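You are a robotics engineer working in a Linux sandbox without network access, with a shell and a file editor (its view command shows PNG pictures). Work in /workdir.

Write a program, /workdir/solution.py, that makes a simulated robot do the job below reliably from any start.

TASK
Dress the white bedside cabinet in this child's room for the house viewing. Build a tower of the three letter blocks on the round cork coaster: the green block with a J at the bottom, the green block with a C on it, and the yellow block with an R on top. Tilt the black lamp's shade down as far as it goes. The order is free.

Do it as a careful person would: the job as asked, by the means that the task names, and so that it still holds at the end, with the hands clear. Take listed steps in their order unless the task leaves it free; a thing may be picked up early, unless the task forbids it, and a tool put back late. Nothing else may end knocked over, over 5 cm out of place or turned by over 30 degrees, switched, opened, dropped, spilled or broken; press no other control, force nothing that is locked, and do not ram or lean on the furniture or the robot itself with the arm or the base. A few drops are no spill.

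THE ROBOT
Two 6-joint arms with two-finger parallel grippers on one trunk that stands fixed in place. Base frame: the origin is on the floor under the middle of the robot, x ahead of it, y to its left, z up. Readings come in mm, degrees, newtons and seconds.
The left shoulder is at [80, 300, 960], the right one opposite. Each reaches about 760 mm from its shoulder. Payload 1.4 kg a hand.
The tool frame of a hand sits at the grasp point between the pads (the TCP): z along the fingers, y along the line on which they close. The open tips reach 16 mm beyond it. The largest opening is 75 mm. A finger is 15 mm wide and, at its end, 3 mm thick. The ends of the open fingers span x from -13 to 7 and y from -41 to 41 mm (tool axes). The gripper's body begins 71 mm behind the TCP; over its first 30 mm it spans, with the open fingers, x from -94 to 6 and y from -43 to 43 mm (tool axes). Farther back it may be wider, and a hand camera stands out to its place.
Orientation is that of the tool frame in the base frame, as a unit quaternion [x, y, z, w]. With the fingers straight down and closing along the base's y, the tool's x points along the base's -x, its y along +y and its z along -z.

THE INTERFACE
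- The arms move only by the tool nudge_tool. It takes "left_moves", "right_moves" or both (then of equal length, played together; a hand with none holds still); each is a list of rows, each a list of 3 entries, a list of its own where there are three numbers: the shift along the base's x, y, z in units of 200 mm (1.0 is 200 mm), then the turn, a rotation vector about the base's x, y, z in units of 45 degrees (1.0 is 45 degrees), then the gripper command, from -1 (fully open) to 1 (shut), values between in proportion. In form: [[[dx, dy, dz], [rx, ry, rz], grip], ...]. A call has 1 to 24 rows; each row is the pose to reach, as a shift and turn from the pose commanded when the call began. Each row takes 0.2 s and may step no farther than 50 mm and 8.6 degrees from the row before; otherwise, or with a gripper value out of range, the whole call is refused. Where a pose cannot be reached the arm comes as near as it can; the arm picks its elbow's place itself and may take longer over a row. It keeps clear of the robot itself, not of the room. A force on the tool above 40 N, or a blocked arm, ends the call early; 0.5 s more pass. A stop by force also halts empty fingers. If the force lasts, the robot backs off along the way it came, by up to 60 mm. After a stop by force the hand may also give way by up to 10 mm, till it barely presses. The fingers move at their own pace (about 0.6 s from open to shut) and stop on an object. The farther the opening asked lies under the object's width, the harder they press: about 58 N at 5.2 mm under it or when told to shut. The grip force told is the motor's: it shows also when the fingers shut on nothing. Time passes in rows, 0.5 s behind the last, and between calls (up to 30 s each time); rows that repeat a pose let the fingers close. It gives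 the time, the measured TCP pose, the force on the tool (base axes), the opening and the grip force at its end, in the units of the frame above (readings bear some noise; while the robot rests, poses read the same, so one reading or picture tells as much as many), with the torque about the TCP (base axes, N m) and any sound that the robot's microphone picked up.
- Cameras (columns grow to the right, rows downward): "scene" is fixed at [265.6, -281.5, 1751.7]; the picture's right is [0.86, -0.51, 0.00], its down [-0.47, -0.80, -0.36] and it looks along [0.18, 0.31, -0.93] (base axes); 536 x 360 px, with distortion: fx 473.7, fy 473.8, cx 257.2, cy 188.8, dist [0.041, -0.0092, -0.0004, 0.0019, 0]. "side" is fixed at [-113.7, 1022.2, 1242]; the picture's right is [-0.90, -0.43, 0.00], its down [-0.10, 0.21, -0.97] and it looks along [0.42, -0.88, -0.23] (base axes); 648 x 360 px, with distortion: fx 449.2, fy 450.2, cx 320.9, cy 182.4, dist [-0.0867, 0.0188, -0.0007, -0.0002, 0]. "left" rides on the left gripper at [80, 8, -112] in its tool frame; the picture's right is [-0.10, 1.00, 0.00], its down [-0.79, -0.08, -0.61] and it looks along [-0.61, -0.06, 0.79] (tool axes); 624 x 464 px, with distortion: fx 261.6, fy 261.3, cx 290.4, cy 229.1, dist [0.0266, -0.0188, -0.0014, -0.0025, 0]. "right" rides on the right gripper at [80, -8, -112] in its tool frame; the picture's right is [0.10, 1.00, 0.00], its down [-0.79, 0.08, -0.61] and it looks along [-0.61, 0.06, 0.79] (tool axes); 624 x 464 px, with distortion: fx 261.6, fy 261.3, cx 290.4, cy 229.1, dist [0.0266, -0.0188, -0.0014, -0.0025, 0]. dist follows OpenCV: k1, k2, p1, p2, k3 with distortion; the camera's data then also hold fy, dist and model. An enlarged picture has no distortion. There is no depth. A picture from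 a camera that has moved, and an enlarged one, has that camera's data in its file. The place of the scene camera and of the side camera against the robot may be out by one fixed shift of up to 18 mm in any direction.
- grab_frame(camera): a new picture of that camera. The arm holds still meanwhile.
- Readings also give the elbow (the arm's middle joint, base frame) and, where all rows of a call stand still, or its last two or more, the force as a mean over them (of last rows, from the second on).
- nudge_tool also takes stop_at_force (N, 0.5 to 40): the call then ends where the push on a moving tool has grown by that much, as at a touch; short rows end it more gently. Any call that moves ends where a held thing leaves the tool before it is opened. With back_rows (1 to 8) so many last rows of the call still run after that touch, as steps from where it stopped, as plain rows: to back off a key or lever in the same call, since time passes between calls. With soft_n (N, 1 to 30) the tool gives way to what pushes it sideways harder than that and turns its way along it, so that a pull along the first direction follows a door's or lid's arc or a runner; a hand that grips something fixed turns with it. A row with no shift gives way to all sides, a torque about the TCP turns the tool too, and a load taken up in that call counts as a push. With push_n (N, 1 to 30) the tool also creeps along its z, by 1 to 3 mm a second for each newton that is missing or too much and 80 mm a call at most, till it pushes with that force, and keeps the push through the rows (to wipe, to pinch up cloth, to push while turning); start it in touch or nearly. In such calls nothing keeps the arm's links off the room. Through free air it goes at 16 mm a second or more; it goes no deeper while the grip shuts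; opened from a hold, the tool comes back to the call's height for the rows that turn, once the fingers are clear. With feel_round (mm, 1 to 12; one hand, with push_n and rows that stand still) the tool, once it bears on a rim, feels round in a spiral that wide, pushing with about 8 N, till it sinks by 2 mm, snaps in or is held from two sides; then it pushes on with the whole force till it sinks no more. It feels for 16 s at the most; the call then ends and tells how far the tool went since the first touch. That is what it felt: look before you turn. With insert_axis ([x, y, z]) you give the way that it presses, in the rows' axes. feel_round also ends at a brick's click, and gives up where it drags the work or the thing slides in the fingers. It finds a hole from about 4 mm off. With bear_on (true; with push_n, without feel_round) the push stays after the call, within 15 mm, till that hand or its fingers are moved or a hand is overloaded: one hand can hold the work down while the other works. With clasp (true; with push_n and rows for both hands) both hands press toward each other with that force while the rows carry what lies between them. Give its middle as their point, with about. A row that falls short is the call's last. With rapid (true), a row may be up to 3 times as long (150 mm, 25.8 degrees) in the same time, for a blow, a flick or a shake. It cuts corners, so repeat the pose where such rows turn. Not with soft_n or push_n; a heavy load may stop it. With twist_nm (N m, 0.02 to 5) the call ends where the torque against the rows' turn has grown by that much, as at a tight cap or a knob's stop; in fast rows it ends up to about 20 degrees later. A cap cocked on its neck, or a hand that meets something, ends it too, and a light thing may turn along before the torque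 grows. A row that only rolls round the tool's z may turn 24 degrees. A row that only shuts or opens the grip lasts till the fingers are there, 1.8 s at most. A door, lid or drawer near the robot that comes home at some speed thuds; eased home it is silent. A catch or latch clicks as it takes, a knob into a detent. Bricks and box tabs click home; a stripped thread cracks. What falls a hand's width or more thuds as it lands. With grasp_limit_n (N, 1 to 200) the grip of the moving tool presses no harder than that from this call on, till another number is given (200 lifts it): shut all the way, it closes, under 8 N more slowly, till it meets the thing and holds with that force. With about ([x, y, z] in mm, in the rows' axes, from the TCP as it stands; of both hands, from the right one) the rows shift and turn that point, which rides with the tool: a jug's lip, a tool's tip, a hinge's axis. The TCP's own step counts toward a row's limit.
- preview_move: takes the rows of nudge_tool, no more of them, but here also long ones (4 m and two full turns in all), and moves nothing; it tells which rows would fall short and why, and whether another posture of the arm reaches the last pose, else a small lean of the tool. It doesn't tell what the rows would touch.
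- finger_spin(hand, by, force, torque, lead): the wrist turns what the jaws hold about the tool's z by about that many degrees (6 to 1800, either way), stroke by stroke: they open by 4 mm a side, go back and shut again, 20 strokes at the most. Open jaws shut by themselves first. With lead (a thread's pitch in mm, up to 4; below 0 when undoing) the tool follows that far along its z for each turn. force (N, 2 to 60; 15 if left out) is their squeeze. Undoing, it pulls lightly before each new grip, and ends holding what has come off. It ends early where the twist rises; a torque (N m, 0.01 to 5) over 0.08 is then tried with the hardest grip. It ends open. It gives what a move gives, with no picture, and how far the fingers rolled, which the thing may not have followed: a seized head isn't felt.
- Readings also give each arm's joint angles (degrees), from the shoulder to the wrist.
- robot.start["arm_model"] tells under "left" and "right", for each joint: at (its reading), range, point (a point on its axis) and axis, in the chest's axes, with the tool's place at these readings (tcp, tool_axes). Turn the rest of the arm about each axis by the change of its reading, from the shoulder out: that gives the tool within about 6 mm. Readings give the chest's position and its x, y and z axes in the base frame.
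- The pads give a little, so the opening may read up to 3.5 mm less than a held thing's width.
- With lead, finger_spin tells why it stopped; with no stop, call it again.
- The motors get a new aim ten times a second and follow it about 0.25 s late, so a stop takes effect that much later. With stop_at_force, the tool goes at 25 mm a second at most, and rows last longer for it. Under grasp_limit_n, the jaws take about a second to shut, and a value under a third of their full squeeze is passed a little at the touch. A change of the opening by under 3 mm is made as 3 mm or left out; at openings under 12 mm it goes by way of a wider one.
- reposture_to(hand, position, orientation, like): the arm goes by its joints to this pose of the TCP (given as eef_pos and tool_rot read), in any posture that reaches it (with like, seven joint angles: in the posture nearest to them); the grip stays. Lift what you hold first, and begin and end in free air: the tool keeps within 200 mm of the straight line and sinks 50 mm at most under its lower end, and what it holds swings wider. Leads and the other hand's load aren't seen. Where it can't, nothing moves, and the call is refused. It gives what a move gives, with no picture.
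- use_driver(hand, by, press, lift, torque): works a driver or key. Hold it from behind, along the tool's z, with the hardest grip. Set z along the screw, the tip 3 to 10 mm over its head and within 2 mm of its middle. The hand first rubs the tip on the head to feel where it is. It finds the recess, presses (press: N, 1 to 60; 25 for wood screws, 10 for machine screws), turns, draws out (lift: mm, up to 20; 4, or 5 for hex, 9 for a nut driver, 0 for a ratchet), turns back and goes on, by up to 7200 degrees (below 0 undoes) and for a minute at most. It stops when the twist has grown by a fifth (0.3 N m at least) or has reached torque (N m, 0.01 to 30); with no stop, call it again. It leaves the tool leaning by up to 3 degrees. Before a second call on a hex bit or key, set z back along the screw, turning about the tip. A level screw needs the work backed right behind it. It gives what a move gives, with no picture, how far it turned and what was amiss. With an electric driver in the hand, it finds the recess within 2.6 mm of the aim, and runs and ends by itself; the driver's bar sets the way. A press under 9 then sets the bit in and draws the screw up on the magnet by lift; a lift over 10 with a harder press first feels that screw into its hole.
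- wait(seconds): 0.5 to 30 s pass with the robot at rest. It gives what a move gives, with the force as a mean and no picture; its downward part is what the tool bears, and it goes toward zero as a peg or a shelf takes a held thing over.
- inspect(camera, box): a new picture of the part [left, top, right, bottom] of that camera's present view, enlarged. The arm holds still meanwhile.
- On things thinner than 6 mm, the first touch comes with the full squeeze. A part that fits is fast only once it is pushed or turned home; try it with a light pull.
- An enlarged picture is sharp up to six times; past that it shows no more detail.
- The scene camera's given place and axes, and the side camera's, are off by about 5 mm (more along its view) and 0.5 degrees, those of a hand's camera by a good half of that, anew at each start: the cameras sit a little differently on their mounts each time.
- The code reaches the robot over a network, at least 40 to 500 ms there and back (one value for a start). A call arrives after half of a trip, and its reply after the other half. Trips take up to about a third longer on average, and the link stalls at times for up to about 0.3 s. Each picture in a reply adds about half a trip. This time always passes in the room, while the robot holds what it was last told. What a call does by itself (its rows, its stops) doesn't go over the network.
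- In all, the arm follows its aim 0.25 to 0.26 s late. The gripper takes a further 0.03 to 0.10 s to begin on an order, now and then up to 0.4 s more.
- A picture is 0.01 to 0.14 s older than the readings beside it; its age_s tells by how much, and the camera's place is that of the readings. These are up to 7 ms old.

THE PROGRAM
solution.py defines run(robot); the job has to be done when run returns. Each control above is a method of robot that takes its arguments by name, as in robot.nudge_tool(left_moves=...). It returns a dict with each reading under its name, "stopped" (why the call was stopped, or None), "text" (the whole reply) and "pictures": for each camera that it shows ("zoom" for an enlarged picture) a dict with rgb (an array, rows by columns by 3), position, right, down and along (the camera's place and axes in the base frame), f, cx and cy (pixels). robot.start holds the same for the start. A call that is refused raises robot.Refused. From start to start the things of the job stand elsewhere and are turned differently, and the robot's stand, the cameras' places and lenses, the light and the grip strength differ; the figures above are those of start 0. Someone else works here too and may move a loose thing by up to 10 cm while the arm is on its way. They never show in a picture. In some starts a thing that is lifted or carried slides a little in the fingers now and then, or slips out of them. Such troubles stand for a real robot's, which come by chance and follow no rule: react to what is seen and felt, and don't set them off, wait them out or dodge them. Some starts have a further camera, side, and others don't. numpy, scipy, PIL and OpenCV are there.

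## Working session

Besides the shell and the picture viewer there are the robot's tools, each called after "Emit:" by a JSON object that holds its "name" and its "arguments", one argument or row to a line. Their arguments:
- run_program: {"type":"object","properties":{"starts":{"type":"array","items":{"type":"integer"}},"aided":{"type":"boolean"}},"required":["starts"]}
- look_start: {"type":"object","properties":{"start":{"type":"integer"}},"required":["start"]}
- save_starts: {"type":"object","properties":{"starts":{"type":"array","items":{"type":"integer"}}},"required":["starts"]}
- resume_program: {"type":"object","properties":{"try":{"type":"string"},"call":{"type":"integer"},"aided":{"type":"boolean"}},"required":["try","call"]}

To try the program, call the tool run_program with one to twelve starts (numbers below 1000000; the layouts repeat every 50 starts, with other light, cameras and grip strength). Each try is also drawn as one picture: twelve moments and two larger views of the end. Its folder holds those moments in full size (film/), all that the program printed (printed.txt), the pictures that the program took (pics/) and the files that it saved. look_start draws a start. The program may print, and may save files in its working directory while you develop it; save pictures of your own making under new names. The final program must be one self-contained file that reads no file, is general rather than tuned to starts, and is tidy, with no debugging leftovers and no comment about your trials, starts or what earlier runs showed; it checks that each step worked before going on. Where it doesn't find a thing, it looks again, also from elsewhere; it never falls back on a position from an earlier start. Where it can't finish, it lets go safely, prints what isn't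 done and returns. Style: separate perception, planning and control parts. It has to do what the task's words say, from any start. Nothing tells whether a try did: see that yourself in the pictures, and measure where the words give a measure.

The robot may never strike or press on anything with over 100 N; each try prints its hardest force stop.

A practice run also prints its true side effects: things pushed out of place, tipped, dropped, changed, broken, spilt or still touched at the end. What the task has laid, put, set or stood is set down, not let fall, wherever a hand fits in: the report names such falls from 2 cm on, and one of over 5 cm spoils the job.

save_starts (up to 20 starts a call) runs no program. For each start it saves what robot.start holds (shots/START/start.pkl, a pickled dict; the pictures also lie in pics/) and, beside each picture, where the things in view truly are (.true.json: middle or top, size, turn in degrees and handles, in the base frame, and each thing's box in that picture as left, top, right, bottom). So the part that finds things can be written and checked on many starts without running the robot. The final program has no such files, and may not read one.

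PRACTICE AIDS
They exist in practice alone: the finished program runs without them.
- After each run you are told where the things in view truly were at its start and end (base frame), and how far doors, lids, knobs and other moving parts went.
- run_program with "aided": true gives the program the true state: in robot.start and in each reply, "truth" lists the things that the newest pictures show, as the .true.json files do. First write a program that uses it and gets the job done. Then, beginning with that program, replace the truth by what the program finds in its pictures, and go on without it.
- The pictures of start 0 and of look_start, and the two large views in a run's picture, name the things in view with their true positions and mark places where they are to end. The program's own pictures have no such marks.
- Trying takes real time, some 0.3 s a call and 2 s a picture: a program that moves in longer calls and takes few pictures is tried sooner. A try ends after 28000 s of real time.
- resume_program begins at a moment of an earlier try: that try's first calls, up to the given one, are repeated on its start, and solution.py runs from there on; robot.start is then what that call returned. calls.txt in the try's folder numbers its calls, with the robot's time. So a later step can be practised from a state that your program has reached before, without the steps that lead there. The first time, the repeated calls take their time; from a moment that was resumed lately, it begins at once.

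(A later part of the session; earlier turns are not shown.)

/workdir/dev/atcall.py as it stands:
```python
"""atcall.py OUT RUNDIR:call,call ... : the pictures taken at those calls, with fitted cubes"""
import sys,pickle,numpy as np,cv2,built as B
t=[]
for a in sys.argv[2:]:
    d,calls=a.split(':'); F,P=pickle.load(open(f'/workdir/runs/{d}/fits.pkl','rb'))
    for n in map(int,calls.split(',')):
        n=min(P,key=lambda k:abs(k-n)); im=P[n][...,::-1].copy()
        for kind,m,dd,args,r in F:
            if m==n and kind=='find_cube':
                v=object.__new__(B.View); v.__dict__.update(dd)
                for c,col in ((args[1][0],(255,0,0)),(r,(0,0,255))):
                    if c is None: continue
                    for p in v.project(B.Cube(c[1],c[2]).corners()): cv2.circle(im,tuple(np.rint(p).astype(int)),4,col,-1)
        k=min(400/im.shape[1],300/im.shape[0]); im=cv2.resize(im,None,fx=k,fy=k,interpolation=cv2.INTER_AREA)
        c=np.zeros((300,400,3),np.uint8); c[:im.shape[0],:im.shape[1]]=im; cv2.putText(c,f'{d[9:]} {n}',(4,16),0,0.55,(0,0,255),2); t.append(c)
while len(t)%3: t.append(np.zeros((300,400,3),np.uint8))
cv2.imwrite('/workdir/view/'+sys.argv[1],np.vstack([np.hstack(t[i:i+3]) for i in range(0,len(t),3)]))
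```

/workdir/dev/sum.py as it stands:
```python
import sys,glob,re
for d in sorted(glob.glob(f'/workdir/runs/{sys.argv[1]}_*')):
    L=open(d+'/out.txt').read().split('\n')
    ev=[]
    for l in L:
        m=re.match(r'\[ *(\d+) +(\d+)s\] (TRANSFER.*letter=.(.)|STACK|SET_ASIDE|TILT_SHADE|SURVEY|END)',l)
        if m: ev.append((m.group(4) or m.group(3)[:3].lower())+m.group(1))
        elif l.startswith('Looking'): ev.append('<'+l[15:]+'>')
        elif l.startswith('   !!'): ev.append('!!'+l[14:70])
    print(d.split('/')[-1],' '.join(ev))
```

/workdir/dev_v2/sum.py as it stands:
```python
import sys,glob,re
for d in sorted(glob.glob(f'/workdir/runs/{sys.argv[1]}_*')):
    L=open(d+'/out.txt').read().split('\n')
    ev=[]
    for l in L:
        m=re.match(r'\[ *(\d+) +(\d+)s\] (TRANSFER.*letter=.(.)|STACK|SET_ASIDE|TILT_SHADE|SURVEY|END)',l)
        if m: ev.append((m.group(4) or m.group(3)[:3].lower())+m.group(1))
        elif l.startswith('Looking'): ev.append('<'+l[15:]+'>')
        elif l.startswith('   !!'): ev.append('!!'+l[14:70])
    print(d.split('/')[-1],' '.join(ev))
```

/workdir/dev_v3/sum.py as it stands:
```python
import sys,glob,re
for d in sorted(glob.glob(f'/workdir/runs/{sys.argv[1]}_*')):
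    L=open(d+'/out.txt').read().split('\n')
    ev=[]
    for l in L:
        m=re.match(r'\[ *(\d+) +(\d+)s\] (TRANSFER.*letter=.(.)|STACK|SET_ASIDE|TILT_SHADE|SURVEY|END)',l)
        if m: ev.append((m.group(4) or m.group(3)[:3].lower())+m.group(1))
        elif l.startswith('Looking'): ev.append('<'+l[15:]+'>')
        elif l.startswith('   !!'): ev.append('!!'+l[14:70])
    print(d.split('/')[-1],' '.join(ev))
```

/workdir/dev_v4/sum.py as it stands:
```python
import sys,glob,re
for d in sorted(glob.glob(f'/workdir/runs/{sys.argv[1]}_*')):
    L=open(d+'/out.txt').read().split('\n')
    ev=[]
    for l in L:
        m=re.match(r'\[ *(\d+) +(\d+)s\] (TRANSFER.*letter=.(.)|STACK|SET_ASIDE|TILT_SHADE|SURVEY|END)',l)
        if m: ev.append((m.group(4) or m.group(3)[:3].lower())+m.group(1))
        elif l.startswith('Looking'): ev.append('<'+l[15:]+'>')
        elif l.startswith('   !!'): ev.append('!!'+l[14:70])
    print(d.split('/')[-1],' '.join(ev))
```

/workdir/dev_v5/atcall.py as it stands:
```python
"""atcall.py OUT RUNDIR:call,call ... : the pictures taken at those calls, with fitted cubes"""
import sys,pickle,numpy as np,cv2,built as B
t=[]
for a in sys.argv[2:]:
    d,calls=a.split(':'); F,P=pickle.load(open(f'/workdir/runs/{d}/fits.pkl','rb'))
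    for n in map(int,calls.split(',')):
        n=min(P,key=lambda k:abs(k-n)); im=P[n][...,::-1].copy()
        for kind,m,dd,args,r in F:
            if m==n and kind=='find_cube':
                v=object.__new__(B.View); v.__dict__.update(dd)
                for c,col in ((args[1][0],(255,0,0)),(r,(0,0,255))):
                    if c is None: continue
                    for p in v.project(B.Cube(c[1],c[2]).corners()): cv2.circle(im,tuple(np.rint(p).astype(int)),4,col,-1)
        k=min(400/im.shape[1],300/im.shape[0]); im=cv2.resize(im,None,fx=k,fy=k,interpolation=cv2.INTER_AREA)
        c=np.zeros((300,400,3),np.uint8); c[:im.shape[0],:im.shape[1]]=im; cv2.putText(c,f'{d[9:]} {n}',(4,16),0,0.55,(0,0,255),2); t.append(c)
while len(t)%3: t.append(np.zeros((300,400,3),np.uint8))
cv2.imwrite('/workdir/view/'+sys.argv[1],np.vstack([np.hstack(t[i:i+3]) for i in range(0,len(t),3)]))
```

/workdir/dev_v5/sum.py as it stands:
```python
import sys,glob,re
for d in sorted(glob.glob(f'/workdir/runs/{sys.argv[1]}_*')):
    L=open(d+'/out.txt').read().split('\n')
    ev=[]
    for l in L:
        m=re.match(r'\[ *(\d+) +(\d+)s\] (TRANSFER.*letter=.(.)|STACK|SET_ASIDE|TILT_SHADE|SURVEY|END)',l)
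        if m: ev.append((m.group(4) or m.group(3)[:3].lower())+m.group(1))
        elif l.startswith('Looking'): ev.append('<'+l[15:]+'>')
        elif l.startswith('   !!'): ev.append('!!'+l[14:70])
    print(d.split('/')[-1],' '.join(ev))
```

Emit:
{"name": "run_program", "arguments": {
  "starts": [312,313,315,316,317,318],
  "aided": true
}}

```text
start 312: the program ran to its end; ended at 253 s after 195 calls; force stops 0; side effects: none; picture: runs/035_start312/film.png
truly, at the start (base frame, mm): letter block middle [612.0, 183.0, 737.0], turned -106.0 degrees; coaster top [620.0, 31.0, 726.0], turned 99.0 degrees; letter block middle [710.0, 132.0, 737.0], turned -150.0 degrees; letter block middle [463.0, -60.0, 737.0], turned 170.0 degrees; lamp shade middle [597.0, -100.0, 1045.0], turned to 33.0 degrees (shut -30.0, open 35.0); desk lamp middle [610.0, -195.0, 871.0], turned -82.0 degrees; lamp switch middle [609.0, -191.0, 1037.0], turned to 90.0 degrees (shut 0.0, open 90.0); coaster middle [620.0, 31.0, 723.0], turned 99.0 degrees
truly, at the end (base frame, mm): letter block middle [620.0, 30.0, 743.0], turned -114.0 degrees; coaster top [620.0, 30.0, 726.0], turned 99.0 degrees; letter block middle [618.0, 29.0, 777.0], turned 156.0 degrees; letter block middle [619.0, 29.0, 811.0], turned 157.0 degrees; lamp shade middle [597.0, -102.0, 984.0], turned to -30.0 degrees (shut -30.0, open 35.0); desk lamp middle [610.0, -195.0, 871.0], turned -82.0 degrees; lamp switch middle [604.0, -151.0, 1063.0], turned to 90.0 degrees (shut 0.0, open 90.0); coaster middle [620.0, 30.0, 723.0], turned 99.0 degrees
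truly, parts that move: lamp shade turns from -30 (shut) to 35 (open) degrees: 33 at the start, -30 to 33 on the way, -30 at the end; lamp switch turns from 0 (shut) to 90 (open) degrees: 90 at the start, 90 to 90 on the way, 90 at the end; cabinet left door turns from 0 (shut) to 105 (open) degrees: 0 at the start, 0 to 0 on the way, 0 at the end; cabinet right door turns from 0 (shut) to 105 (open) degrees: 0 at the start, 0 to 0 on the way, 0 at the end; tide pools book cover turns from 0 (shut) to 180 (open) degrees: -0 at the start, -0 to -0 on the way, -0 at the end
MODE ['lose', 'C', 47, 0, 0, 0]
Looking again: J is not where it was.
Looking again: harness: block lost.
The tower stands and the shade is down.

start 313: the program ran to its end; ended at 263 s after 211 calls; force stops 0; side effects: none; picture: runs/035_start313/film.png
truly, at the start (base frame, mm): letter block middle [553.0, 197.0, 737.0], turned 114.0 degrees; coaster top [487.0, 60.0, 726.0], turned 67.0 degrees; letter block middle [708.0, 94.0, 737.0], turned 10.0 degrees; letter block middle [449.0, -89.0, 737.0], turned -99.0 degrees; lamp shade middle [597.0, -100.0, 1045.0], turned to 33.0 degrees (shut -30.0, open 35.0); desk lamp middle [610.0, -195.0, 871.0], turned -82.0 degrees; lamp switch middle [609.0, -191.0, 1037.0], turned to 90.0 degrees (shut 0.0, open 90.0); coaster middle [487.0, 60.0, 723.0], turned 67.0 degrees
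truly, at the end (base frame, mm): letter block middle [486.0, 59.0, 743.0], turned 60.0 degrees; coaster top [487.0, 60.0, 726.0], turned 67.0 degrees; letter block middle [485.0, 58.0, 777.0], turned -31.0 degrees; letter block middle [485.0, 60.0, 811.0], turned 151.0 degrees; lamp shade middle [602.0, -102.0, 984.0], turned to -30.0 degrees (shut -30.0, open 35.0); coaster middle [487.0, 60.0, 723.0], turned 67.0 degrees; desk lamp middle [613.0, -195.0, 871.0], turned -83.0 degrees; lamp switch middle [608.0, -151.0, 1063.0], turned to 90.0 degrees (shut 0.0, open 90.0)
truly, parts that move: lamp shade turns from -30 (shut) to 35 (open) degrees: 33 at the start, -30 to 33 on the way, -30 at the end; lamp switch turns from 0 (shut) to 90 (open) degrees: 90 at the start, 90 to 90 on the way, 90 at the end; cabinet left door turns from 0 (shut) to 105 (open) degrees: 0 at the start, 0 to 0 on the way, 0 at the end; cabinet right door turns from 0 (shut) to 105 (open) degrees: 0 at the start, 0 to 0 on the way, 0 at the end; tide pools book cover turns from 0 (shut) to 180 (open) degrees: -0 at the start, -0 to -0 on the way, -0 at the end
MODE ['lose', 'R', 54, 270, 0, 0]
Looking again: harness: block lost.
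The tower stands and the shade is down.

start 315: the program ran to its end; ended at 460 s after 442 calls; force stops 0; side effects: block tipped; picture: runs/035_start315/film.png
truly, at the start (base frame, mm): letter block middle [435.0, 225.0, 737.0], turned 91.0 degrees; coaster top [543.0, 153.0, 726.0], turned -85.0 degrees; letter block middle [663.0, 203.0, 737.0], turned -150.0 degrees; letter block middle [525.0, -47.0, 737.0], turned -11.0 degrees; lamp shade middle [597.0, -100.0, 1045.0], turned to 33.0 degrees (shut -30.0, open 35.0); coaster middle [543.0, 153.0, 723.0], turned -85.0 degrees; desk lamp middle [610.0, -195.0, 871.0], turned -82.0 degrees; lamp switch middle [609.0, -191.0, 1037.0], turned to 90.0 degrees (shut 0.0, open 90.0)
truly, at the end (base frame, mm): letter block middle [542.0, 150.0, 743.0], turned 77.0 degrees; coaster top [542.0, 153.0, 726.0], turned -85.0 degrees; letter block middle [442.0, 198.0, 737.0], turned -111.0 degrees; letter block middle [619.0, 148.0, 737.0], turned 2.0 degrees; lamp shade middle [601.0, -102.0, 984.0], turned to -30.0 degrees (shut -30.0, open 35.0); coaster middle [542.0, 153.0, 723.0], turned -85.0 degrees; desk lamp middle [612.0, -195.0, 871.0], turned -83.0 degrees; lamp switch middle [607.0, -151.0, 1063.0], turned to 90.0 degrees (shut 0.0, open 90.0)
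truly, parts that move: lamp shade turns from -30 (shut) to 35 (open) degrees: 33 at the start, -30 to 33 on the way, -30 at the end; lamp switch turns from 0 (shut) to 90 (open) degrees: 90 at the start, 90 to 90 on the way, 90 at the end; cabinet left door turns from 0 (shut) to 105 (open) degrees: 0 at the start, 0 to 0 on the way, 0 at the end; cabinet right door turns from 0 (shut) to 105 (open) degrees: 0 at the start, 0 to 0 on the way, 0 at the end
 C is not where it was.
Looking again: C is not where it was.
Looking again: C is not where it was.
Looking again: C is not where it was.
Looking again: C is not where it was.
Looking again: C is not where it was.
Looking again: C is not where it was.
Looking again: C is not where it was.
Looking again: C is not where it was.
Looking again: C is not where it was.
Looking again: C is not where it was.
Looking again: C is not where it was.
Looking again: C is not where it was.
Looking again: C is not where it was.
Looking again: C is not where it was.
Looking again: C is not where it was.
Looking again: C is not where it was.
Not done: block C is not in the tower; block R is not in the tower.

start 316: the program ran to its end; ended at 602 s after 400 calls; force stops 0; side effects: none; picture: runs/035_start316/film.png
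truly, at the start (base frame, mm): letter block middle [543.0, 207.0, 737.0], turned 87.0 degrees; coaster top [590.0, 65.0, 726.0], turned 27.0 degrees; letter block middle [723.0, 96.0, 737.0], turned -30.0 degrees; letter block middle [572.0, -59.0, 737.0], turned -55.0 degrees; lamp shade middle [597.0, -100.0, 1045.0], turned to 33.0 degrees (shut -30.0, open 35.0); desk lamp middle [610.0, -195.0, 871.0], turned -82.0 degrees; lamp switch middle [609.0, -191.0, 1037.0], turned to 90.0 degrees (shut 0.0, open 90.0); coaster middle [590.0, 65.0, 723.0], turned 27.0 degrees
truly, at the end (base frame, mm): letter block middle [590.0, 64.0, 743.0], turned 66.0 degrees; coaster top [590.0, 65.0, 726.0], turned 27.0 degrees; letter block middle [655.0, 30.0, 737.0], turned -25.0 degrees; letter block middle [572.0, -59.0, 737.0], turned -55.0 degrees; lamp shade middle [597.0, -102.0, 984.0], turned to -30.0 degrees (shut -30.0, open 35.0); desk lamp middle [610.0, -195.0, 871.0], turned -82.0 degrees; lamp switch middle [604.0, -151.0, 1063.0], turned to 90.0 degrees (shut 0.0, open 90.0); coaster middle [590.0, 65.0, 723.0], turned 27.0 degrees
truly, parts that move: lamp shade turns from -30 (shut) to 35 (open) degrees: 33 at the start, -30 to 33 on the way, -30 at the end; lamp switch turns from 0 (shut) to 90 (open) degrees: 90 at the start, 90 to 90 on the way, 90 at the end; cabinet left door turns from 0 (shut) to 105 (open) degrees: 0 at the start, 0 to 0 on the way, 0 at the end; tide pools book cover turns from 0 (shut) to 180 (open) degrees: -0 at the start, -0 to -0 on the way, -0 at the end; cabinet right door turns from 0 (shut) to 105 (open) degrees: 0 at the start, 0 to 0 on the way, 0 at the end
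 C is not where it was.
Looking again: C is not where it was.
Looking again: C is not where it was.
Looking again: C is not where it was.
Looking again: C is not where it was.
Looking again: C is not where it was.
Looking again: C is not where it was.
Looking again: C is not where it was.
Looking again: C is not where it was.
Looking again: C is not where it was.
Looking again: C is not where it was.
Looking again: C is not where it was.
Looking again: C is not where it was.
Looking again: C is not where it was.
Looking again: C is not where it was.
Looking again: C is not where it was.
Looking again: C is not where it was.
Not done: block C is not in the tower; block R is not in the tower.

start 317: the program ran to its end; ended at 207 s after 159 calls; force stops 0; side effects: none; picture: runs/035_start317/film.png
truly, at the start (base frame, mm): letter block middle [353.0, 223.0, 737.0], turned 124.0 degrees; coaster top [483.0, 113.0, 726.0], turned 49.0 degrees; letter block middle [568.0, 262.0, 737.0], turned -36.0 degrees; letter block middle [356.0, 89.0, 737.0], turned 66.0 degrees; lamp shade middle [497.0, -50.0, 1045.0], turned to 33.0 degrees (shut -30.0, open 35.0); desk lamp middle [510.0, -145.0, 871.0], turned -82.0 degrees; lamp switch middle [509.0, -141.0, 1037.0], turned to 90.0 degrees (shut 0.0, open 90.0); coaster middle [483.0, 113.0, 723.0], turned 49.0 degrees
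truly, at the end (base frame, mm): letter block middle [484.0, 112.0, 743.0], turned 155.0 degrees; coaster top [483.0, 113.0, 726.0], turned 49.0 degrees; letter block middle [483.0, 112.0, 777.0], turned -26.0 degrees; letter block middle [486.0, 110.0, 811.0], turned 64.0 degrees; lamp shade middle [498.0, -52.0, 984.0], turned to -30.0 degrees (shut -30.0, open 35.0); coaster middle [483.0, 113.0, 723.0], turned 49.0 degrees; desk lamp middle [511.0, -145.0, 871.0], turned -82.0 degrees; lamp switch middle [505.0, -101.0, 1063.0], turned to 90.0 degrees (shut 0.0, open 90.0)
truly, parts that move: lamp shade turns from -30 (shut) to 35 (open) degrees: 33 at the start, -30 to 33 on the way, -30 at the end; lamp switch turns from 0 (shut) to 90 (open) degrees: 90 at the start, 90 to 90 on the way, 90 at the end; cabinet left door turns from 0 (shut) to 105 (open) degrees: 0 at the start, 0 to 0 on the way, 0 at the end; tide pools book cover turns from 0 (shut) to 180 (open) degrees: -0 at the start, -0 to -0 on the way, -0 at the end; cabinet right door turns from 0 (shut) to 105 (open) degrees: 0 at the start, 0 to 0 on the way, 0 at the end
MODE ['lose', 'R', 42, 30, 0, 45]
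Looking again: R cannot be set down as it is held.
The tower stands and the shade is down.

start 318: the program ran to its end; ended at 640 s after 672 calls; force stops 0; side effects: none; picture: runs/035_start318/film.png
truly, at the start (base frame, mm): letter block middle [431.0, 243.0, 737.0], turned -62.0 degrees; coaster top [533.0, 87.0, 726.0], turned -3.0 degrees; letter block middle [569.0, 256.0, 737.0], turned 171.0 degrees; letter block middle [428.0, -76.0, 737.0], turned 103.0 degrees; lamp shade middle [547.0, -50.0, 1045.0], turned to 33.0 degrees (shut -30.0, open 35.0); desk lamp middle [560.0, -145.0, 871.0], turned -82.0 degrees; lamp switch middle [559.0, -141.0, 1037.0], turned to 90.0 degrees (shut 0.0, open 90.0); coaster middle [533.0, 87.0, 723.0], turned -3.0 degrees
truly, at the end (base frame, mm): letter block middle [535.0, 87.0, 743.0], turned -114.0 degrees; coaster top [533.0, 87.0, 726.0], turned -3.0 degrees; letter block middle [582.0, 58.0, 742.0], turned 156.0 degrees; letter block middle [428.0, -76.0, 737.0], turned 103.0 degrees; lamp shade middle [555.0, -52.0, 984.0], turned to -30.0 degrees (shut -30.0, open 35.0); coaster middle [533.0, 87.0, 723.0], turned -3.0 degrees; desk lamp middle [563.0, -145.0, 871.0], turned -85.0 degrees; lamp switch middle [559.0, -101.0, 1063.0], turned to 90.0 degrees (shut 0.0, open 90.0)
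truly, parts that move: lamp shade turns from -30 (shut) to 35 (open) degrees: 33 at the start, -30 to 33 on the way, -30 at the end; lamp switch turns from 0 (shut) to 90 (open) degrees: 90 at the start, 90 to 90 on the way, 90 at the end; cabinet left door turns from 0 (shut) to 105 (open) degrees: 0 at the start, 0 to 0 on the way, 0 at the end; tide pools book cover turns from 0 (shut) to 180 (open) degrees: -0 at the start, -0 to -0 on the way, -0 at the end; cabinet right door turns from 0 (shut) to 105 (open) degrees: 0 at the start, 0 to 0 on the way, 0 at the end
n: harness: block lost.
Looking again: C is not where it was.
Looking again: C is not where it was.
Looking again: C is not where it was.
Looking again: C is not where it was.
Looking again: C is not where it was.
Looking again: C is not where it was.
Looking again: C is not where it was.
Looking again: C is not where it was.
Looking again: C is not where it was.
Looking again: C is not where it was.
Looking again: C is not where it was.
Looking again: C is not where it was.
Looking again: C is not where it was.
Looking again: C is not where it was.
Looking again: C is not where it was.
Looking again: C is not where it was.
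Not done: block C is not in the tower; block R is not in the tower.
```

```bash
cd /workdir; python dev/sum.py 035 | cut -c1-900; echo; grep -n "HARNESS" -A45 runs/035_start316/out.txt | cut -c1-220 | head -90
```

```text
035_start312 sur1 J10 <J is not where it was.> sur14 J25 sta38 C54 <harness: block lost.> sur81 C95 sta111 R128 sta143 til156 sur186 end195
035_start313 sur1 J10 sta26 C38 sta54 R68 <harness: block lost.> sur98 C109 sta121 R135 R141 sta157 til172 sur202 end211
035_start315 sur1 J10 sta27 C43 sta58 R72 <harness: block lost.> sur108 C121 <C is not where it was.> sur125 C138 <C is not where it was.> sur142 C155 <C is not where it was.> sur159 C172 <C is not where it was.> sur175 C187 <C is not where it was.> sur190 C203 <C is not where it was.> sur207 C220 <C is not where it was.> sur224 C237 <C is not where it was.> sur241 C254 <C is not where it was.> sur258 C271 <C is not where it was.> sur275 C288 <C is not where it was.> sur291 C304 <C is not where it was.> sur308 C321 <C is not where it was.> sur325 C338 <C is not where it was.> sur342 C355 <C is not where it was.> sur359 C372 <C is not where it was.> sur376 C389 <C is not where it was.> sur392 til405 end442
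035_start316 sur1 J10 sta30 C48 C62 <harness: block lost.> sur86 C96 <C is not where it was.> sur100 C112 <C is not where it was.> sur116 C127 <C is not where it was.> sur131 C142 <C is not where it was.> sur146 C157 <C is not where it was.> sur161 C172 <C is not where it was.> sur179 C192 <C is not where it was.> sur196 C208 <C is not where it was.> sur212 C224 <C is not where it was.> sur228 C239 <C is not where it was.> sur243 C254 <C is not where it was.> sur260 C273 <C is not where it was.> sur277 C288 <C is not where it was.> sur292 C303 <C is not where it was.> sur307 C319 <C is not where it was.> sur323 C334 <C is not where it was.> sur340 C353 <C is not where it was.> sur357 til369 end400
035_start317 sur1 J11 sta25 C41 sta54 R65 <R cannot be set down as it is held.> set81 sur87 R96 sta107 til119 sur150 end159
035_start318 sur1 J10 sta24 C36 <C is not where it was.> sur41 C56 <harness: block lost.> set79 sur90 J105 sta117 C128 <C is not where it was.> sur132 C156 <C is not where it was.> sur162 C188 <C is not where it was.> sur191 C215 <C is not where it was.> sur220 C246 <C is not where it was.> sur252 C279 <C is not where it was.> sur287 C313 <C is not where it was.> sur318 C343 <C is not where it was.> sur346 C370 <C is not where it was.> sur377 C403 <C is not where it was.> sur408 C435 <C is not where it was.> sur442 C469 <C is not where it was.> sur476 C504 <C is not where it was.> sur511 C538 <C is not where it was.> sur545 C573 <C is not where it was.> sur576 C601 <C is not where it was.> sur609 til638 end672

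162:[ 77   118s] HARNESS sets C at [628.6  20.4 750.7]
163-[ 78   122s]     move [605.1  31.2 795.  -23.5  61. ] err [ 2.  -0.   3.2 -0.6 -0.1] F [ 4.8 -1.6 -1.6]
164-[ 79   124s]     move [605.1  31.2 767.  -23.5  61. ] err [ 2.4 -2.  16.7 -0.1  1.2] F [-1.7  0.3  2.5]
165-[ 80   126s]     move [605.1  31.2 767.  -23.5  61. ] err [ 0.7 -0.4  2.8  0.4  0.6] F [-3.8  2.2  2.4]
166-[ 80   126s] LET_GO
167-[ 81   128s]     open 60.00 59.60
168-[ 82   131s]     move [561.5  49.4 796.1 -23.1  61.5] err [ -2.9   2.  -16.7  -0.1  -1.6] F [ 4.2 -1.1 -2.9]
169-[ 83   133s]     move [561.5  49.4 796.1 -23.1  61.5] err [ 1.6 -1.3  2.   0.2  0.8] F [ 3.5 -1.3 -2.7]
170-Looking again: harness: block lost.
171-[ 84   135s]     open 0.00 0.00
172-[ 85   137s]     move [539.3  58.6 823.1 -22.9  62.3] err [ 0.3 -0.3 -0.1  0.  -0.2] F [ 3.8 -1.4 -1.9]
173-[ 86   139s]     open 60.00 59.60
174-[ 86   139s] SURVEY
175-[ 87   144s]     move [360. 320. 930. -35.  50.] err [-0.3 -2.3  1.7  0.1  0.3] F [-0.6 -2.  -1.8]
176-[ 89   144s]      coaster [568.3  55.5 738. ] q 1.00
177-[ 90   144s]      cube yellow Cube([549.9 -67.4 751.4] yaw 35.0 lean 0.3) q (0.88, 0.40, 0.40)
178-[ 91   144s]      cube green Cube([568.6  54.6 754.7] yaw -24.3 lean 0.2) q (0.91, 0.41, 0.41, 0.32)
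179-[ 91   144s]      letter J
180-[ 92   144s]      cube green Cube([633.7  21.3 746.6] yaw -24.6 lean 0.1) q (0.90, 0.90, 0.90, 0.44, 0.43)
181-[ 92   144s]      letter C
182-[ 93   144s]      lamp Lamp([ 590.  -202.6  733.7] az 98.0 el 6.0) F [-0.6 -2.  -1.8] (33.00)
183-[ 93   144s]   search scene top 733.69 co [567.9  55.4 739.7] {C: Cube([632.6  21.2 750.7] yaw -24.6 lean 0.0), J: Cube([568.1  54.5 756.7] yaw -24.3 lean 0.0), R: Cube([550.1 -67.4 750.7] yaw 35.0 lean 0.0)} Lamp([ 
184-[ 94   144s]      cube green Cube([559.   65.  758.6] yaw -24.0 lean 0.4) q (0.95, 0.44, 0.39)
185-[ 94   144s]      letter J
186-[ 94   144s]     calib J ([-9.2 10.5  1.9], [0.2 0.3 0.3])
187-[ 94   144s]     cal= [ 0.7  0.5  3.4 -9.8 -0.5 -0.9] [-35.4 -18.   30.6] pose [367.1 307.5 929.  -34.8  50.6]
188-[ 95   144s]      coaster [569.4  53.7 739. ] q 0.82
189-[ 95   144s]    miss coaster ([ 1.5 -1.7 -0.7], [0. 0. 0.])
190-[ 96   144s]      coaster [569.1  54.  739.3] q 0.82
191-[ 96   144s]      cube green Cube([567.9  54.6 756.9] yaw -23.9 lean 0.1) q (0.95, 0.34)
192-[ 96   144s]   tower True ([-0.3 -0.5 -0. ]) (-23.88)
193-[ 96   144s] TRANSFER Transfer(letter='C', grasp=array([625.8,  24.3, 758.7, -24.6,  50. ]), opening=60.0, yaw=np.float64(-23.88142979053407), place=None)
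194-[ 97   151s]     open 60.00 59.60
195-[ 99   158s]     move [587.5  41.8 794.  -24.6  50. ] err [ 0.9 -0.1 -0.3  0.   0.1] F [-4.5  3.6  1.6]
196-[100   158s]      cube green None q (0.00, 0.00, 0.00, 0.00, 0.00)
197-[100   158s]    miss C None
198-Looking again: C is not where it was.
199-[100   158s] SURVEY
200-[102   166s]     move [360. 320. 930. -35.  50.] err [-4.2  0.4 -4.9 -0.1 -0.8] F [ 0.8 -1.9 -2.1]
201-[103   167s]     move [360. 320. 930. -35.  50.] err [-0.4  0.7  0.7 -0.1 -0.1] F [-0.7 -0.5 -1.8]
202-[105   167s]      coaster [568.3  55.5 737.9] q 1.00
203-[106   167s]      cube yellow Cube([550.2 -67.4 750.1] yaw 35.0 lean 0.1) q (0.88, 0.41, 0.40)
204-[107   167s]      cube green Cube([634.   21.4 746. ] yaw -24.7 lean 0.2) q (0.90, 0.45, 0.43)
205-[107   167s]      letter C
206-[108   167s]      cube green Cube([568.9  54.7 753.5] yaw -24.4 lean 0.1) q (0.91, 0.41)
207-[108   167s]      letter J
```

```bash
cd /workdir; cat dev/hooks.py
```

```text
# ---------------- dev hooks ----------------
import sys as _sys, pickle as _pickle, time as _time, traceback as _tb
np.set_printoptions(precision=1, suppress=True, linewidth=200)
_MOVES = []
_ti = Hand.take_in
def _take(h, reply): _ti(h, reply); h.force = np.array(reply[f"{h.side}_contact_force"], float)
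Hand.take_in = _take
_S = dict(n=0, pic=0, t=0.0, truth=None)
class _Robot:
    def __init__(self, r): self._r = r; self.start = r.start; self.Refused = r.Refused
    def __getattr__(self, name):
        f = getattr(self._r, name)
        def call(**k):
            rep = f(**k); _S['n'] += 1; _S['t'] = rep.get('t', _S['t'])
            if name == 'nudge_tool' and 'left_moves' in k: _MOVES.append((k, {a: b for a, b in rep.items() if a.startswith('left') or a == 'stopped'}))
            if rep.get('truth'): _S['truth'] = rep['truth']
            if name in ('inspect', 'grab_frame'):
                _S['pic'] += 1; p = list(rep['pictures'].values())[0]
            if rep.get('stopped'): print('   !! stopped', name, rep['stopped'], '|', rep['text'][:300].replace('\n', ' '))
            return rep
        return call
def _fmt(x):
    if isinstance(x, Cube): return f'Cube({x.centre} yaw {x.yaw:.1f} lean {x.lean:.1f})'
    if isinstance(x, Lamp): return f'Lamp({x.foot} az {x.azimuth:.1f} el {x.elevation:.1f})'
    if isinstance(x, (tuple, list)): return '(' + ', '.join(_fmt(y) for y in x) + ')'
    if isinstance(x, dict): return '{' + ', '.join(f'{k}: {_fmt(y)}' for k, y in x.items()) + '}'
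    if isinstance(x, float): return f'{x:.2f}'
    return str(x)
def _P(*a): print(f"[{_S['n']:3d} {_S['t']:5.0f}s]", *[_fmt(x) for x in a], flush=True)
def _after(owner, name, f):
    g = globals(); old = g[name] if owner is None else getattr(owner, name)
    def new(*a, **k):
        r = old(*a, **k); f(r, *a, **k); return r
    if owner is None: g[name] = new
    else: setattr(owner, name, new)
def _before(owner, name, f):
    old = getattr(owner, name)
    def new(*a, **k):
        f(*a, **k); return old(*a, **k)
    setattr(owner, name, new)
_FITS = []
def _keep(kind, view, args, r):
    v = object.__new__(View); v.__dict__.update(view.__dict__); d = dict(v.__dict__); d['rgb'] = None
    _FITS.append((kind, _S['n'], d, args, r))
_PICS = {}
def _plain(x):
    if isinstance(x, Cube): return ('Cube', x.centre, x.axes)
    if isinstance(x, Lamp): return ('Lamp', x.foot, x.azimuth, x.elevation)
    if isinstance(x, (str, float, int, np.ndarray, type(None))): return x
    return [_plain(y) for y in x]
def _rec(kind):
    def f(r, view, *a):
        _PICS.setdefault(_S['n'], view.rgb.astype(np.uint8)); _keep(kind, view, _plain(a), _plain(r))
    return f
for _k in ('find_cube', 'find_coaster', 'fit_lamp'): _after(None, _k, _rec(_k))
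_Q = []
_after(None, 'refine_cube', lambda r, *a: _Q.append(r))
def _cube(r, v, col, *a):
    _P('     cube', col, r, 'q', sorted([round(float(q), 2) for c, q in _Q])[::-1]); _Q.clear()
_after(None, 'find_cube', _cube)
_after(None, 'fit_coaster', lambda r, *a: _P('     coaster', r[0], 'q', float(r[1])))
_after(None, 'read_letter', lambda r, *a: _P('     letter', r))
_after(Eyes, 'lamp', lambda r, e, *a, **k: _P('     lamp', r, 'F', e.hand.force, [(t['now']) for t in _S['truth'] or [] if t['name'] == 'lamp shade']))
_after(Eyes, 'search', lambda r, e, cam, w, b: _P('  search', cam, 'top', w.top, 'co', w.coaster, w.blocks, w.lamp))
_after(Eyes, 'measure_tower', lambda r, e, w, h: _P('  tower', r, [w.blocks[k].centre - w.seat(k) for k in TOWER[:h]], [w.blocks[k].yaw for k in TOWER[:h]]))
_after(Eyes, 'load', lambda r, e, w, l, held, below=None: _P('   held', r[0] and (r[0].centre, turn_vector(r[0].axes @ held.axes.T)), 'open', e.hand.opening,
       'rel', r[1] and r[0].placed_at(*e.hand.place).centre - r[1].centre, 'F', e.hand.force))
def _miss(tag):
    def f(j, w, name, seen):
        known = w.as_cube(name)
        _P(tag, name, seen and (seen.centre - known.centre, turn_vector(seen.squared_to(known.axes).axes @ known.axes.T)))
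    return f
_before(Job, 'calibrate', _miss('    calib')); _before(Job, 'in_place', _miss('   miss'))
_after(Job, 'calibrate', lambda r, j, *a: _P('    cal=', j.arm.offsets, j.arm.shift, 'pose', j.hand.pose))
_after(Hand, 'move', lambda r, h, goal, *a, **k: _P('    move', goal, 'err', h.pose - goal, 'F', h.force))
_after(Hand, 'set_opening', lambda r, h, o: _P('    open', o, h.opening))
_after(None, 'next_transfer', lambda r, *a: _P('TRANSFER', r))
for _k in ('survey', 'stack', 'set_aside', 'tilt_shade', 'let_go'): _before(Job, _k, lambda *a, _k=_k: _P(_k.upper()))
_run = run
def run(robot):
    out = _sys.stdout; _sys.stdout = open('out.txt', 'w'); t0 = _time.process_time()
    try: _run(_Robot(robot))
    except Exception: print(_tb.format_exc())
    _P('END pics', _S['pic'], 'cpu', _time.process_time() - t0)
    _sys.stdout.close(); _sys.stdout = out
    _pickle.dump((_MOVES, {a: b for a, b in robot.start.items() if a != 'pictures'}), open('moves.pkl', 'wb'))
    _pickle.dump((_FITS, _PICS), open('fits.pkl', 'wb'))
    print(''.join(l for l in open('out.txt') if not l.startswith(('[', '   !!')))[-700:])
```

```bash
cd /workdir; python dev/atcall.py out.png 035_start316:100,116 035_start315:125,142 035_start318:132,162; grep -n "HARNESS" -A62 runs/035_start315/out.txt | cut -c1-250 | head -90
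```

```text
191:[ 90   122s] HARNESS sets R at [606.  157.4 758.5]
192-[ 91   125s]     move [555.9  51.1 798.6 -29.1  53.6] err [ 1.7 -3.   4.7  0.5 -0. ] F [ 5.1 -3.3 -3. ]
193-[ 92   127s]     move [555.9  51.1 798.6 -29.1  53.6] err [ 0.9 -0.8  3.2  0.1  0.3] F [ 5.1 -4.3 -3.5]
194-[ 93   130s]     move [594.2  98.5 804.3   1.5  28.3] err [ 2.4 -2.7 11.4 -1.5  2.2] F [-6.7  3.4  1.1]
195-[ 94   132s]     move [594.2  98.5 804.3   1.5  28.3] err [1.2 0.7 0.7 0.3 0. ] F [-6.5  2.5  0.1]
196-[ 95   134s]     move [599.5 155.3 791.9   5.8  42.3] err [ -1.7   0.  -11.8   0.4  -1.8] F [ 5.2 -2.1 -2.4]
197-[ 96   135s]     move [599.5 155.3 791.9   5.8  42.3] err [-2.3  1.3 -2.6  0.2 -0.5] F [ 6.5 -2.3 -3.2]
198-[ 97   137s]     move [599.5 155.3 763.9   5.8  42.3] err [ 2.9  0.1 13.8  0.1  1.1] F [-0.1 -1.1  2. ]
199-[ 98   139s]     move [599.5 155.3 763.9   5.8  42.3] err [ 7.4 -1.2  7.8 -0.1  2. ] F [-6.8  2.4  4.1]
200-[ 99   141s]     move [599.5 155.3 763.9   5.8  42.3] err [ 6.3 -0.   6.5 -0.1  1.5] F [-2.6  1.9  4.3]
201-[100   142s]     move [599.5 155.3 763.9   5.8  42.3] err [ 4.5 -0.6  5.2 -0.3  1. ] F [-2.3  0.4  4.2]
202-[100   142s] LET_GO
203-[101   144s]     open 60.00 60.10
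204-[102   147s]     move [568.9 150.9 811.4   5.6  43.9] err [-19.5   4.3 -32.5  -0.2  -0.8] F [ 3.5 -0.9 -1.4]
205-[103   149s]     move [568.9 150.9 811.4   5.6  43.9] err [-5.1  0.2 -4.9 -0.2 -0.9] F [-0.5 -0.4 -2.8]
206-[104   150s]     move [568.9 150.9 811.4   5.6  43.9] err [-0.7 -0.5  0.6 -0.  -0.3] F [-2.8  1.4 -1.5]
207-Looking again: harness: block lost.
208-[105   152s]     open 0.00 0.00
209-[106   154s]     move [548.6 147.8 844.9   5.8  44. ] err [ 6.   0.2  4.2 -0.2  0.9] F [ 4.2 -1.  -1.8]
210-[107   155s]     move [548.6 147.8 844.9   5.8  44. ] err [-1.5  0.3 -1.2  0.1 -0.1] F [ 3.6 -1.5 -1.3]
211-[108   156s]     open 60.00 59.90
212-[108   156s] SURVEY
213-[109   161s]     move [360. 320. 930. -35.  50.] err [-2.2 -1.9  0.7  0.1 -0.1] F [ 1.4 -1.5 -3.1]
214-[111   161s]      coaster [545.2 157.  742.1] q 0.98
215-[112   161s]      cube green Cube([544.5 154.9 756.8] yaw -12.0 lean 0.4) q (0.87, 0.87, 0.25, 0.14)
216-[112   161s]      letter J
217-[113   161s]      cube green Cube([545.  155.4 754.8] yaw -12.1 lean 0.5) q (0.87, 0.87, 0.87, 0.87, 0.24)
218-[113   161s]      letter J
219-[114   161s]      cube green None q (0.00, 0.00, 0.00, 0.00, 0.00)
220-[114   161s]      cube yellow Cube([620.4 152.8 753.9] yaw 2.0 lean 0.4) q (0.75, 0.75, 0.75, 0.75, 0.75)
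221-[115   161s]      lamp Lamp([ 616.5 -185.4  735.5] az 100.5 el 4.7) F [ 1.4 -1.5 -3.1] (33.00)
222-[115   161s]   search scene top 735.55 co [545.3 157.2 741.5] {R: Cube([620.7 153.2 752.5] yaw 2.0 lean 0.0), J: Cube([544.3 154.4 758.5] yaw -12.1 lean 0.0)} Lamp([ 616.5 -185.4  735.5] az 100.5 el 4.7)
223-[116   161s]      cube green Cube([543.  160.7 757.2] yaw -11.9 lean 0.4) q (1.00, 0.42, 0.42)
224-[116   161s]      letter J
225-[116   161s]     calib J ([-1.3  6.3 -1.4], [0.4 0.2 0.2])
226-[116   161s]     cal= [ 0.4  0.   1.8  0.9 -0.4  0.3] [16.6 -0.5 20.6] pose [359.6 313.6 931.2 -35.1  50.3]
227-[117   161s]      coaster [547.9 154.9 739.9] q 0.73
228-[117   161s]    miss coaster ([ 2.6 -2.3 -1.7], [0. 0. 0.])
229-[119   161s]      cube green None q (0.15, 0.00, 0.00, 0.00)
230-[120   161s]      cube green Cube([446.4 201.2 752.3] yaw -20.5 lean 0.1) q (0.65, 0.65, 0.65, 0.65, 0.39)
231-[120   161s]      letter None
232-[120   161s]   search left top 735.55 co [545.3 157.2 741.5] {R: Cube([620.7 153.2 752.5] yaw 2.0 lean 0.0), J: Cube([544.3 154.4 758.5] yaw -12.1 lean 0.0), C: Cube([446.3 201.3 752.5] yaw -20.5 lean 0.0)} Lamp([ 616.5 -185.4  735.5] az 100.5 el
233-[121   161s]      coaster [547.8 155.  739.8] q 0.70
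234-[121   161s]      cube green Cube([544.4 154.2 758.3] yaw -12.1 lean 0.0) q (1.00, 0.33)
235-[121   161s]   tower True ([-1.  -2.7  0. ]) (-12.11)
236-[121   161s] TRANSFER Transfer(letter='C', grasp=array([442.8, 202.6, 760.5, -20.5,  25. ]), opening=60.0, yaw=np.float64(-12.110744821196604), place=None)
237-[122   167s]     open 60.00 59.90
238-[123   170s]     move [421.  210.7 810.4 -20.5  25. ] err [ 1.7  2.4  5.8 -0.4  1.2] F [-3.8  1.5  0.7]
239-[124   171s]     move [421.  210.7 810.4 -20.5  25. ] err [-0.  -0.5  0.1  0.1 -0.2] F [-3.9  1.6  0.9]
240-[125   171s]      cube green None q (0.54, 0.54, 0.54, 0.41, 0.34)
241-[125   171s]    miss C None
242-Looking again: C is not where it was.
243-[125   171s] SURVEY
244-[126   174s]     move [360. 320. 930. -35.  50.] err [-2.6 -2.4 -6.4  0.1 -1.3] F [ 0.6 -0.8 -2.5]
245-[127   176s]     move [360. 320. 930. -35.  50.] err [ 0.3  0.4  0.6  0.3 -0. ] F [ 0.3 -0.8 -2.4]
246-[129   176s]      coaster [545.2 157.1 742. ] q 1.00
247-[130   176s]      cube yellow Cube([620.  152.5 754.9] yaw 2.0 lean 0.4) q (0.74, 0.25, 0.18)
248-[131   176s]      cube green None q (0.27, 0.00)
249-[132   176s]      cube green Cube([545.1 155.5 754.9] yaw -12.2 lean 0.4) q (0.87, 0.30, 0.17)
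250-[132   176s]      letter J
251-[133   176s]      lamp Lamp([ 616.5 -185.4  735.5] az 100.5 el 4.6) F [ 0.3 -0.8 -2.4] (33.00)
252-[133   176s]   search scene top 735.55 co [545.3 157.2 741.5] {J: Cube([544.3 154.5 758.5] yaw -12.2 lean 0.0), R: Cube([620.6 153.1 752.5] yaw 2.0 lean 0.0)} Lamp([ 616.5 -185.4  735.5] az 100.5 el 4.6)
253-[134   176s]      cube green Cube([543.9 154.4 758.3] yaw -12.1 lean 0.1) q (1.00, 0.42, 0.42)
```

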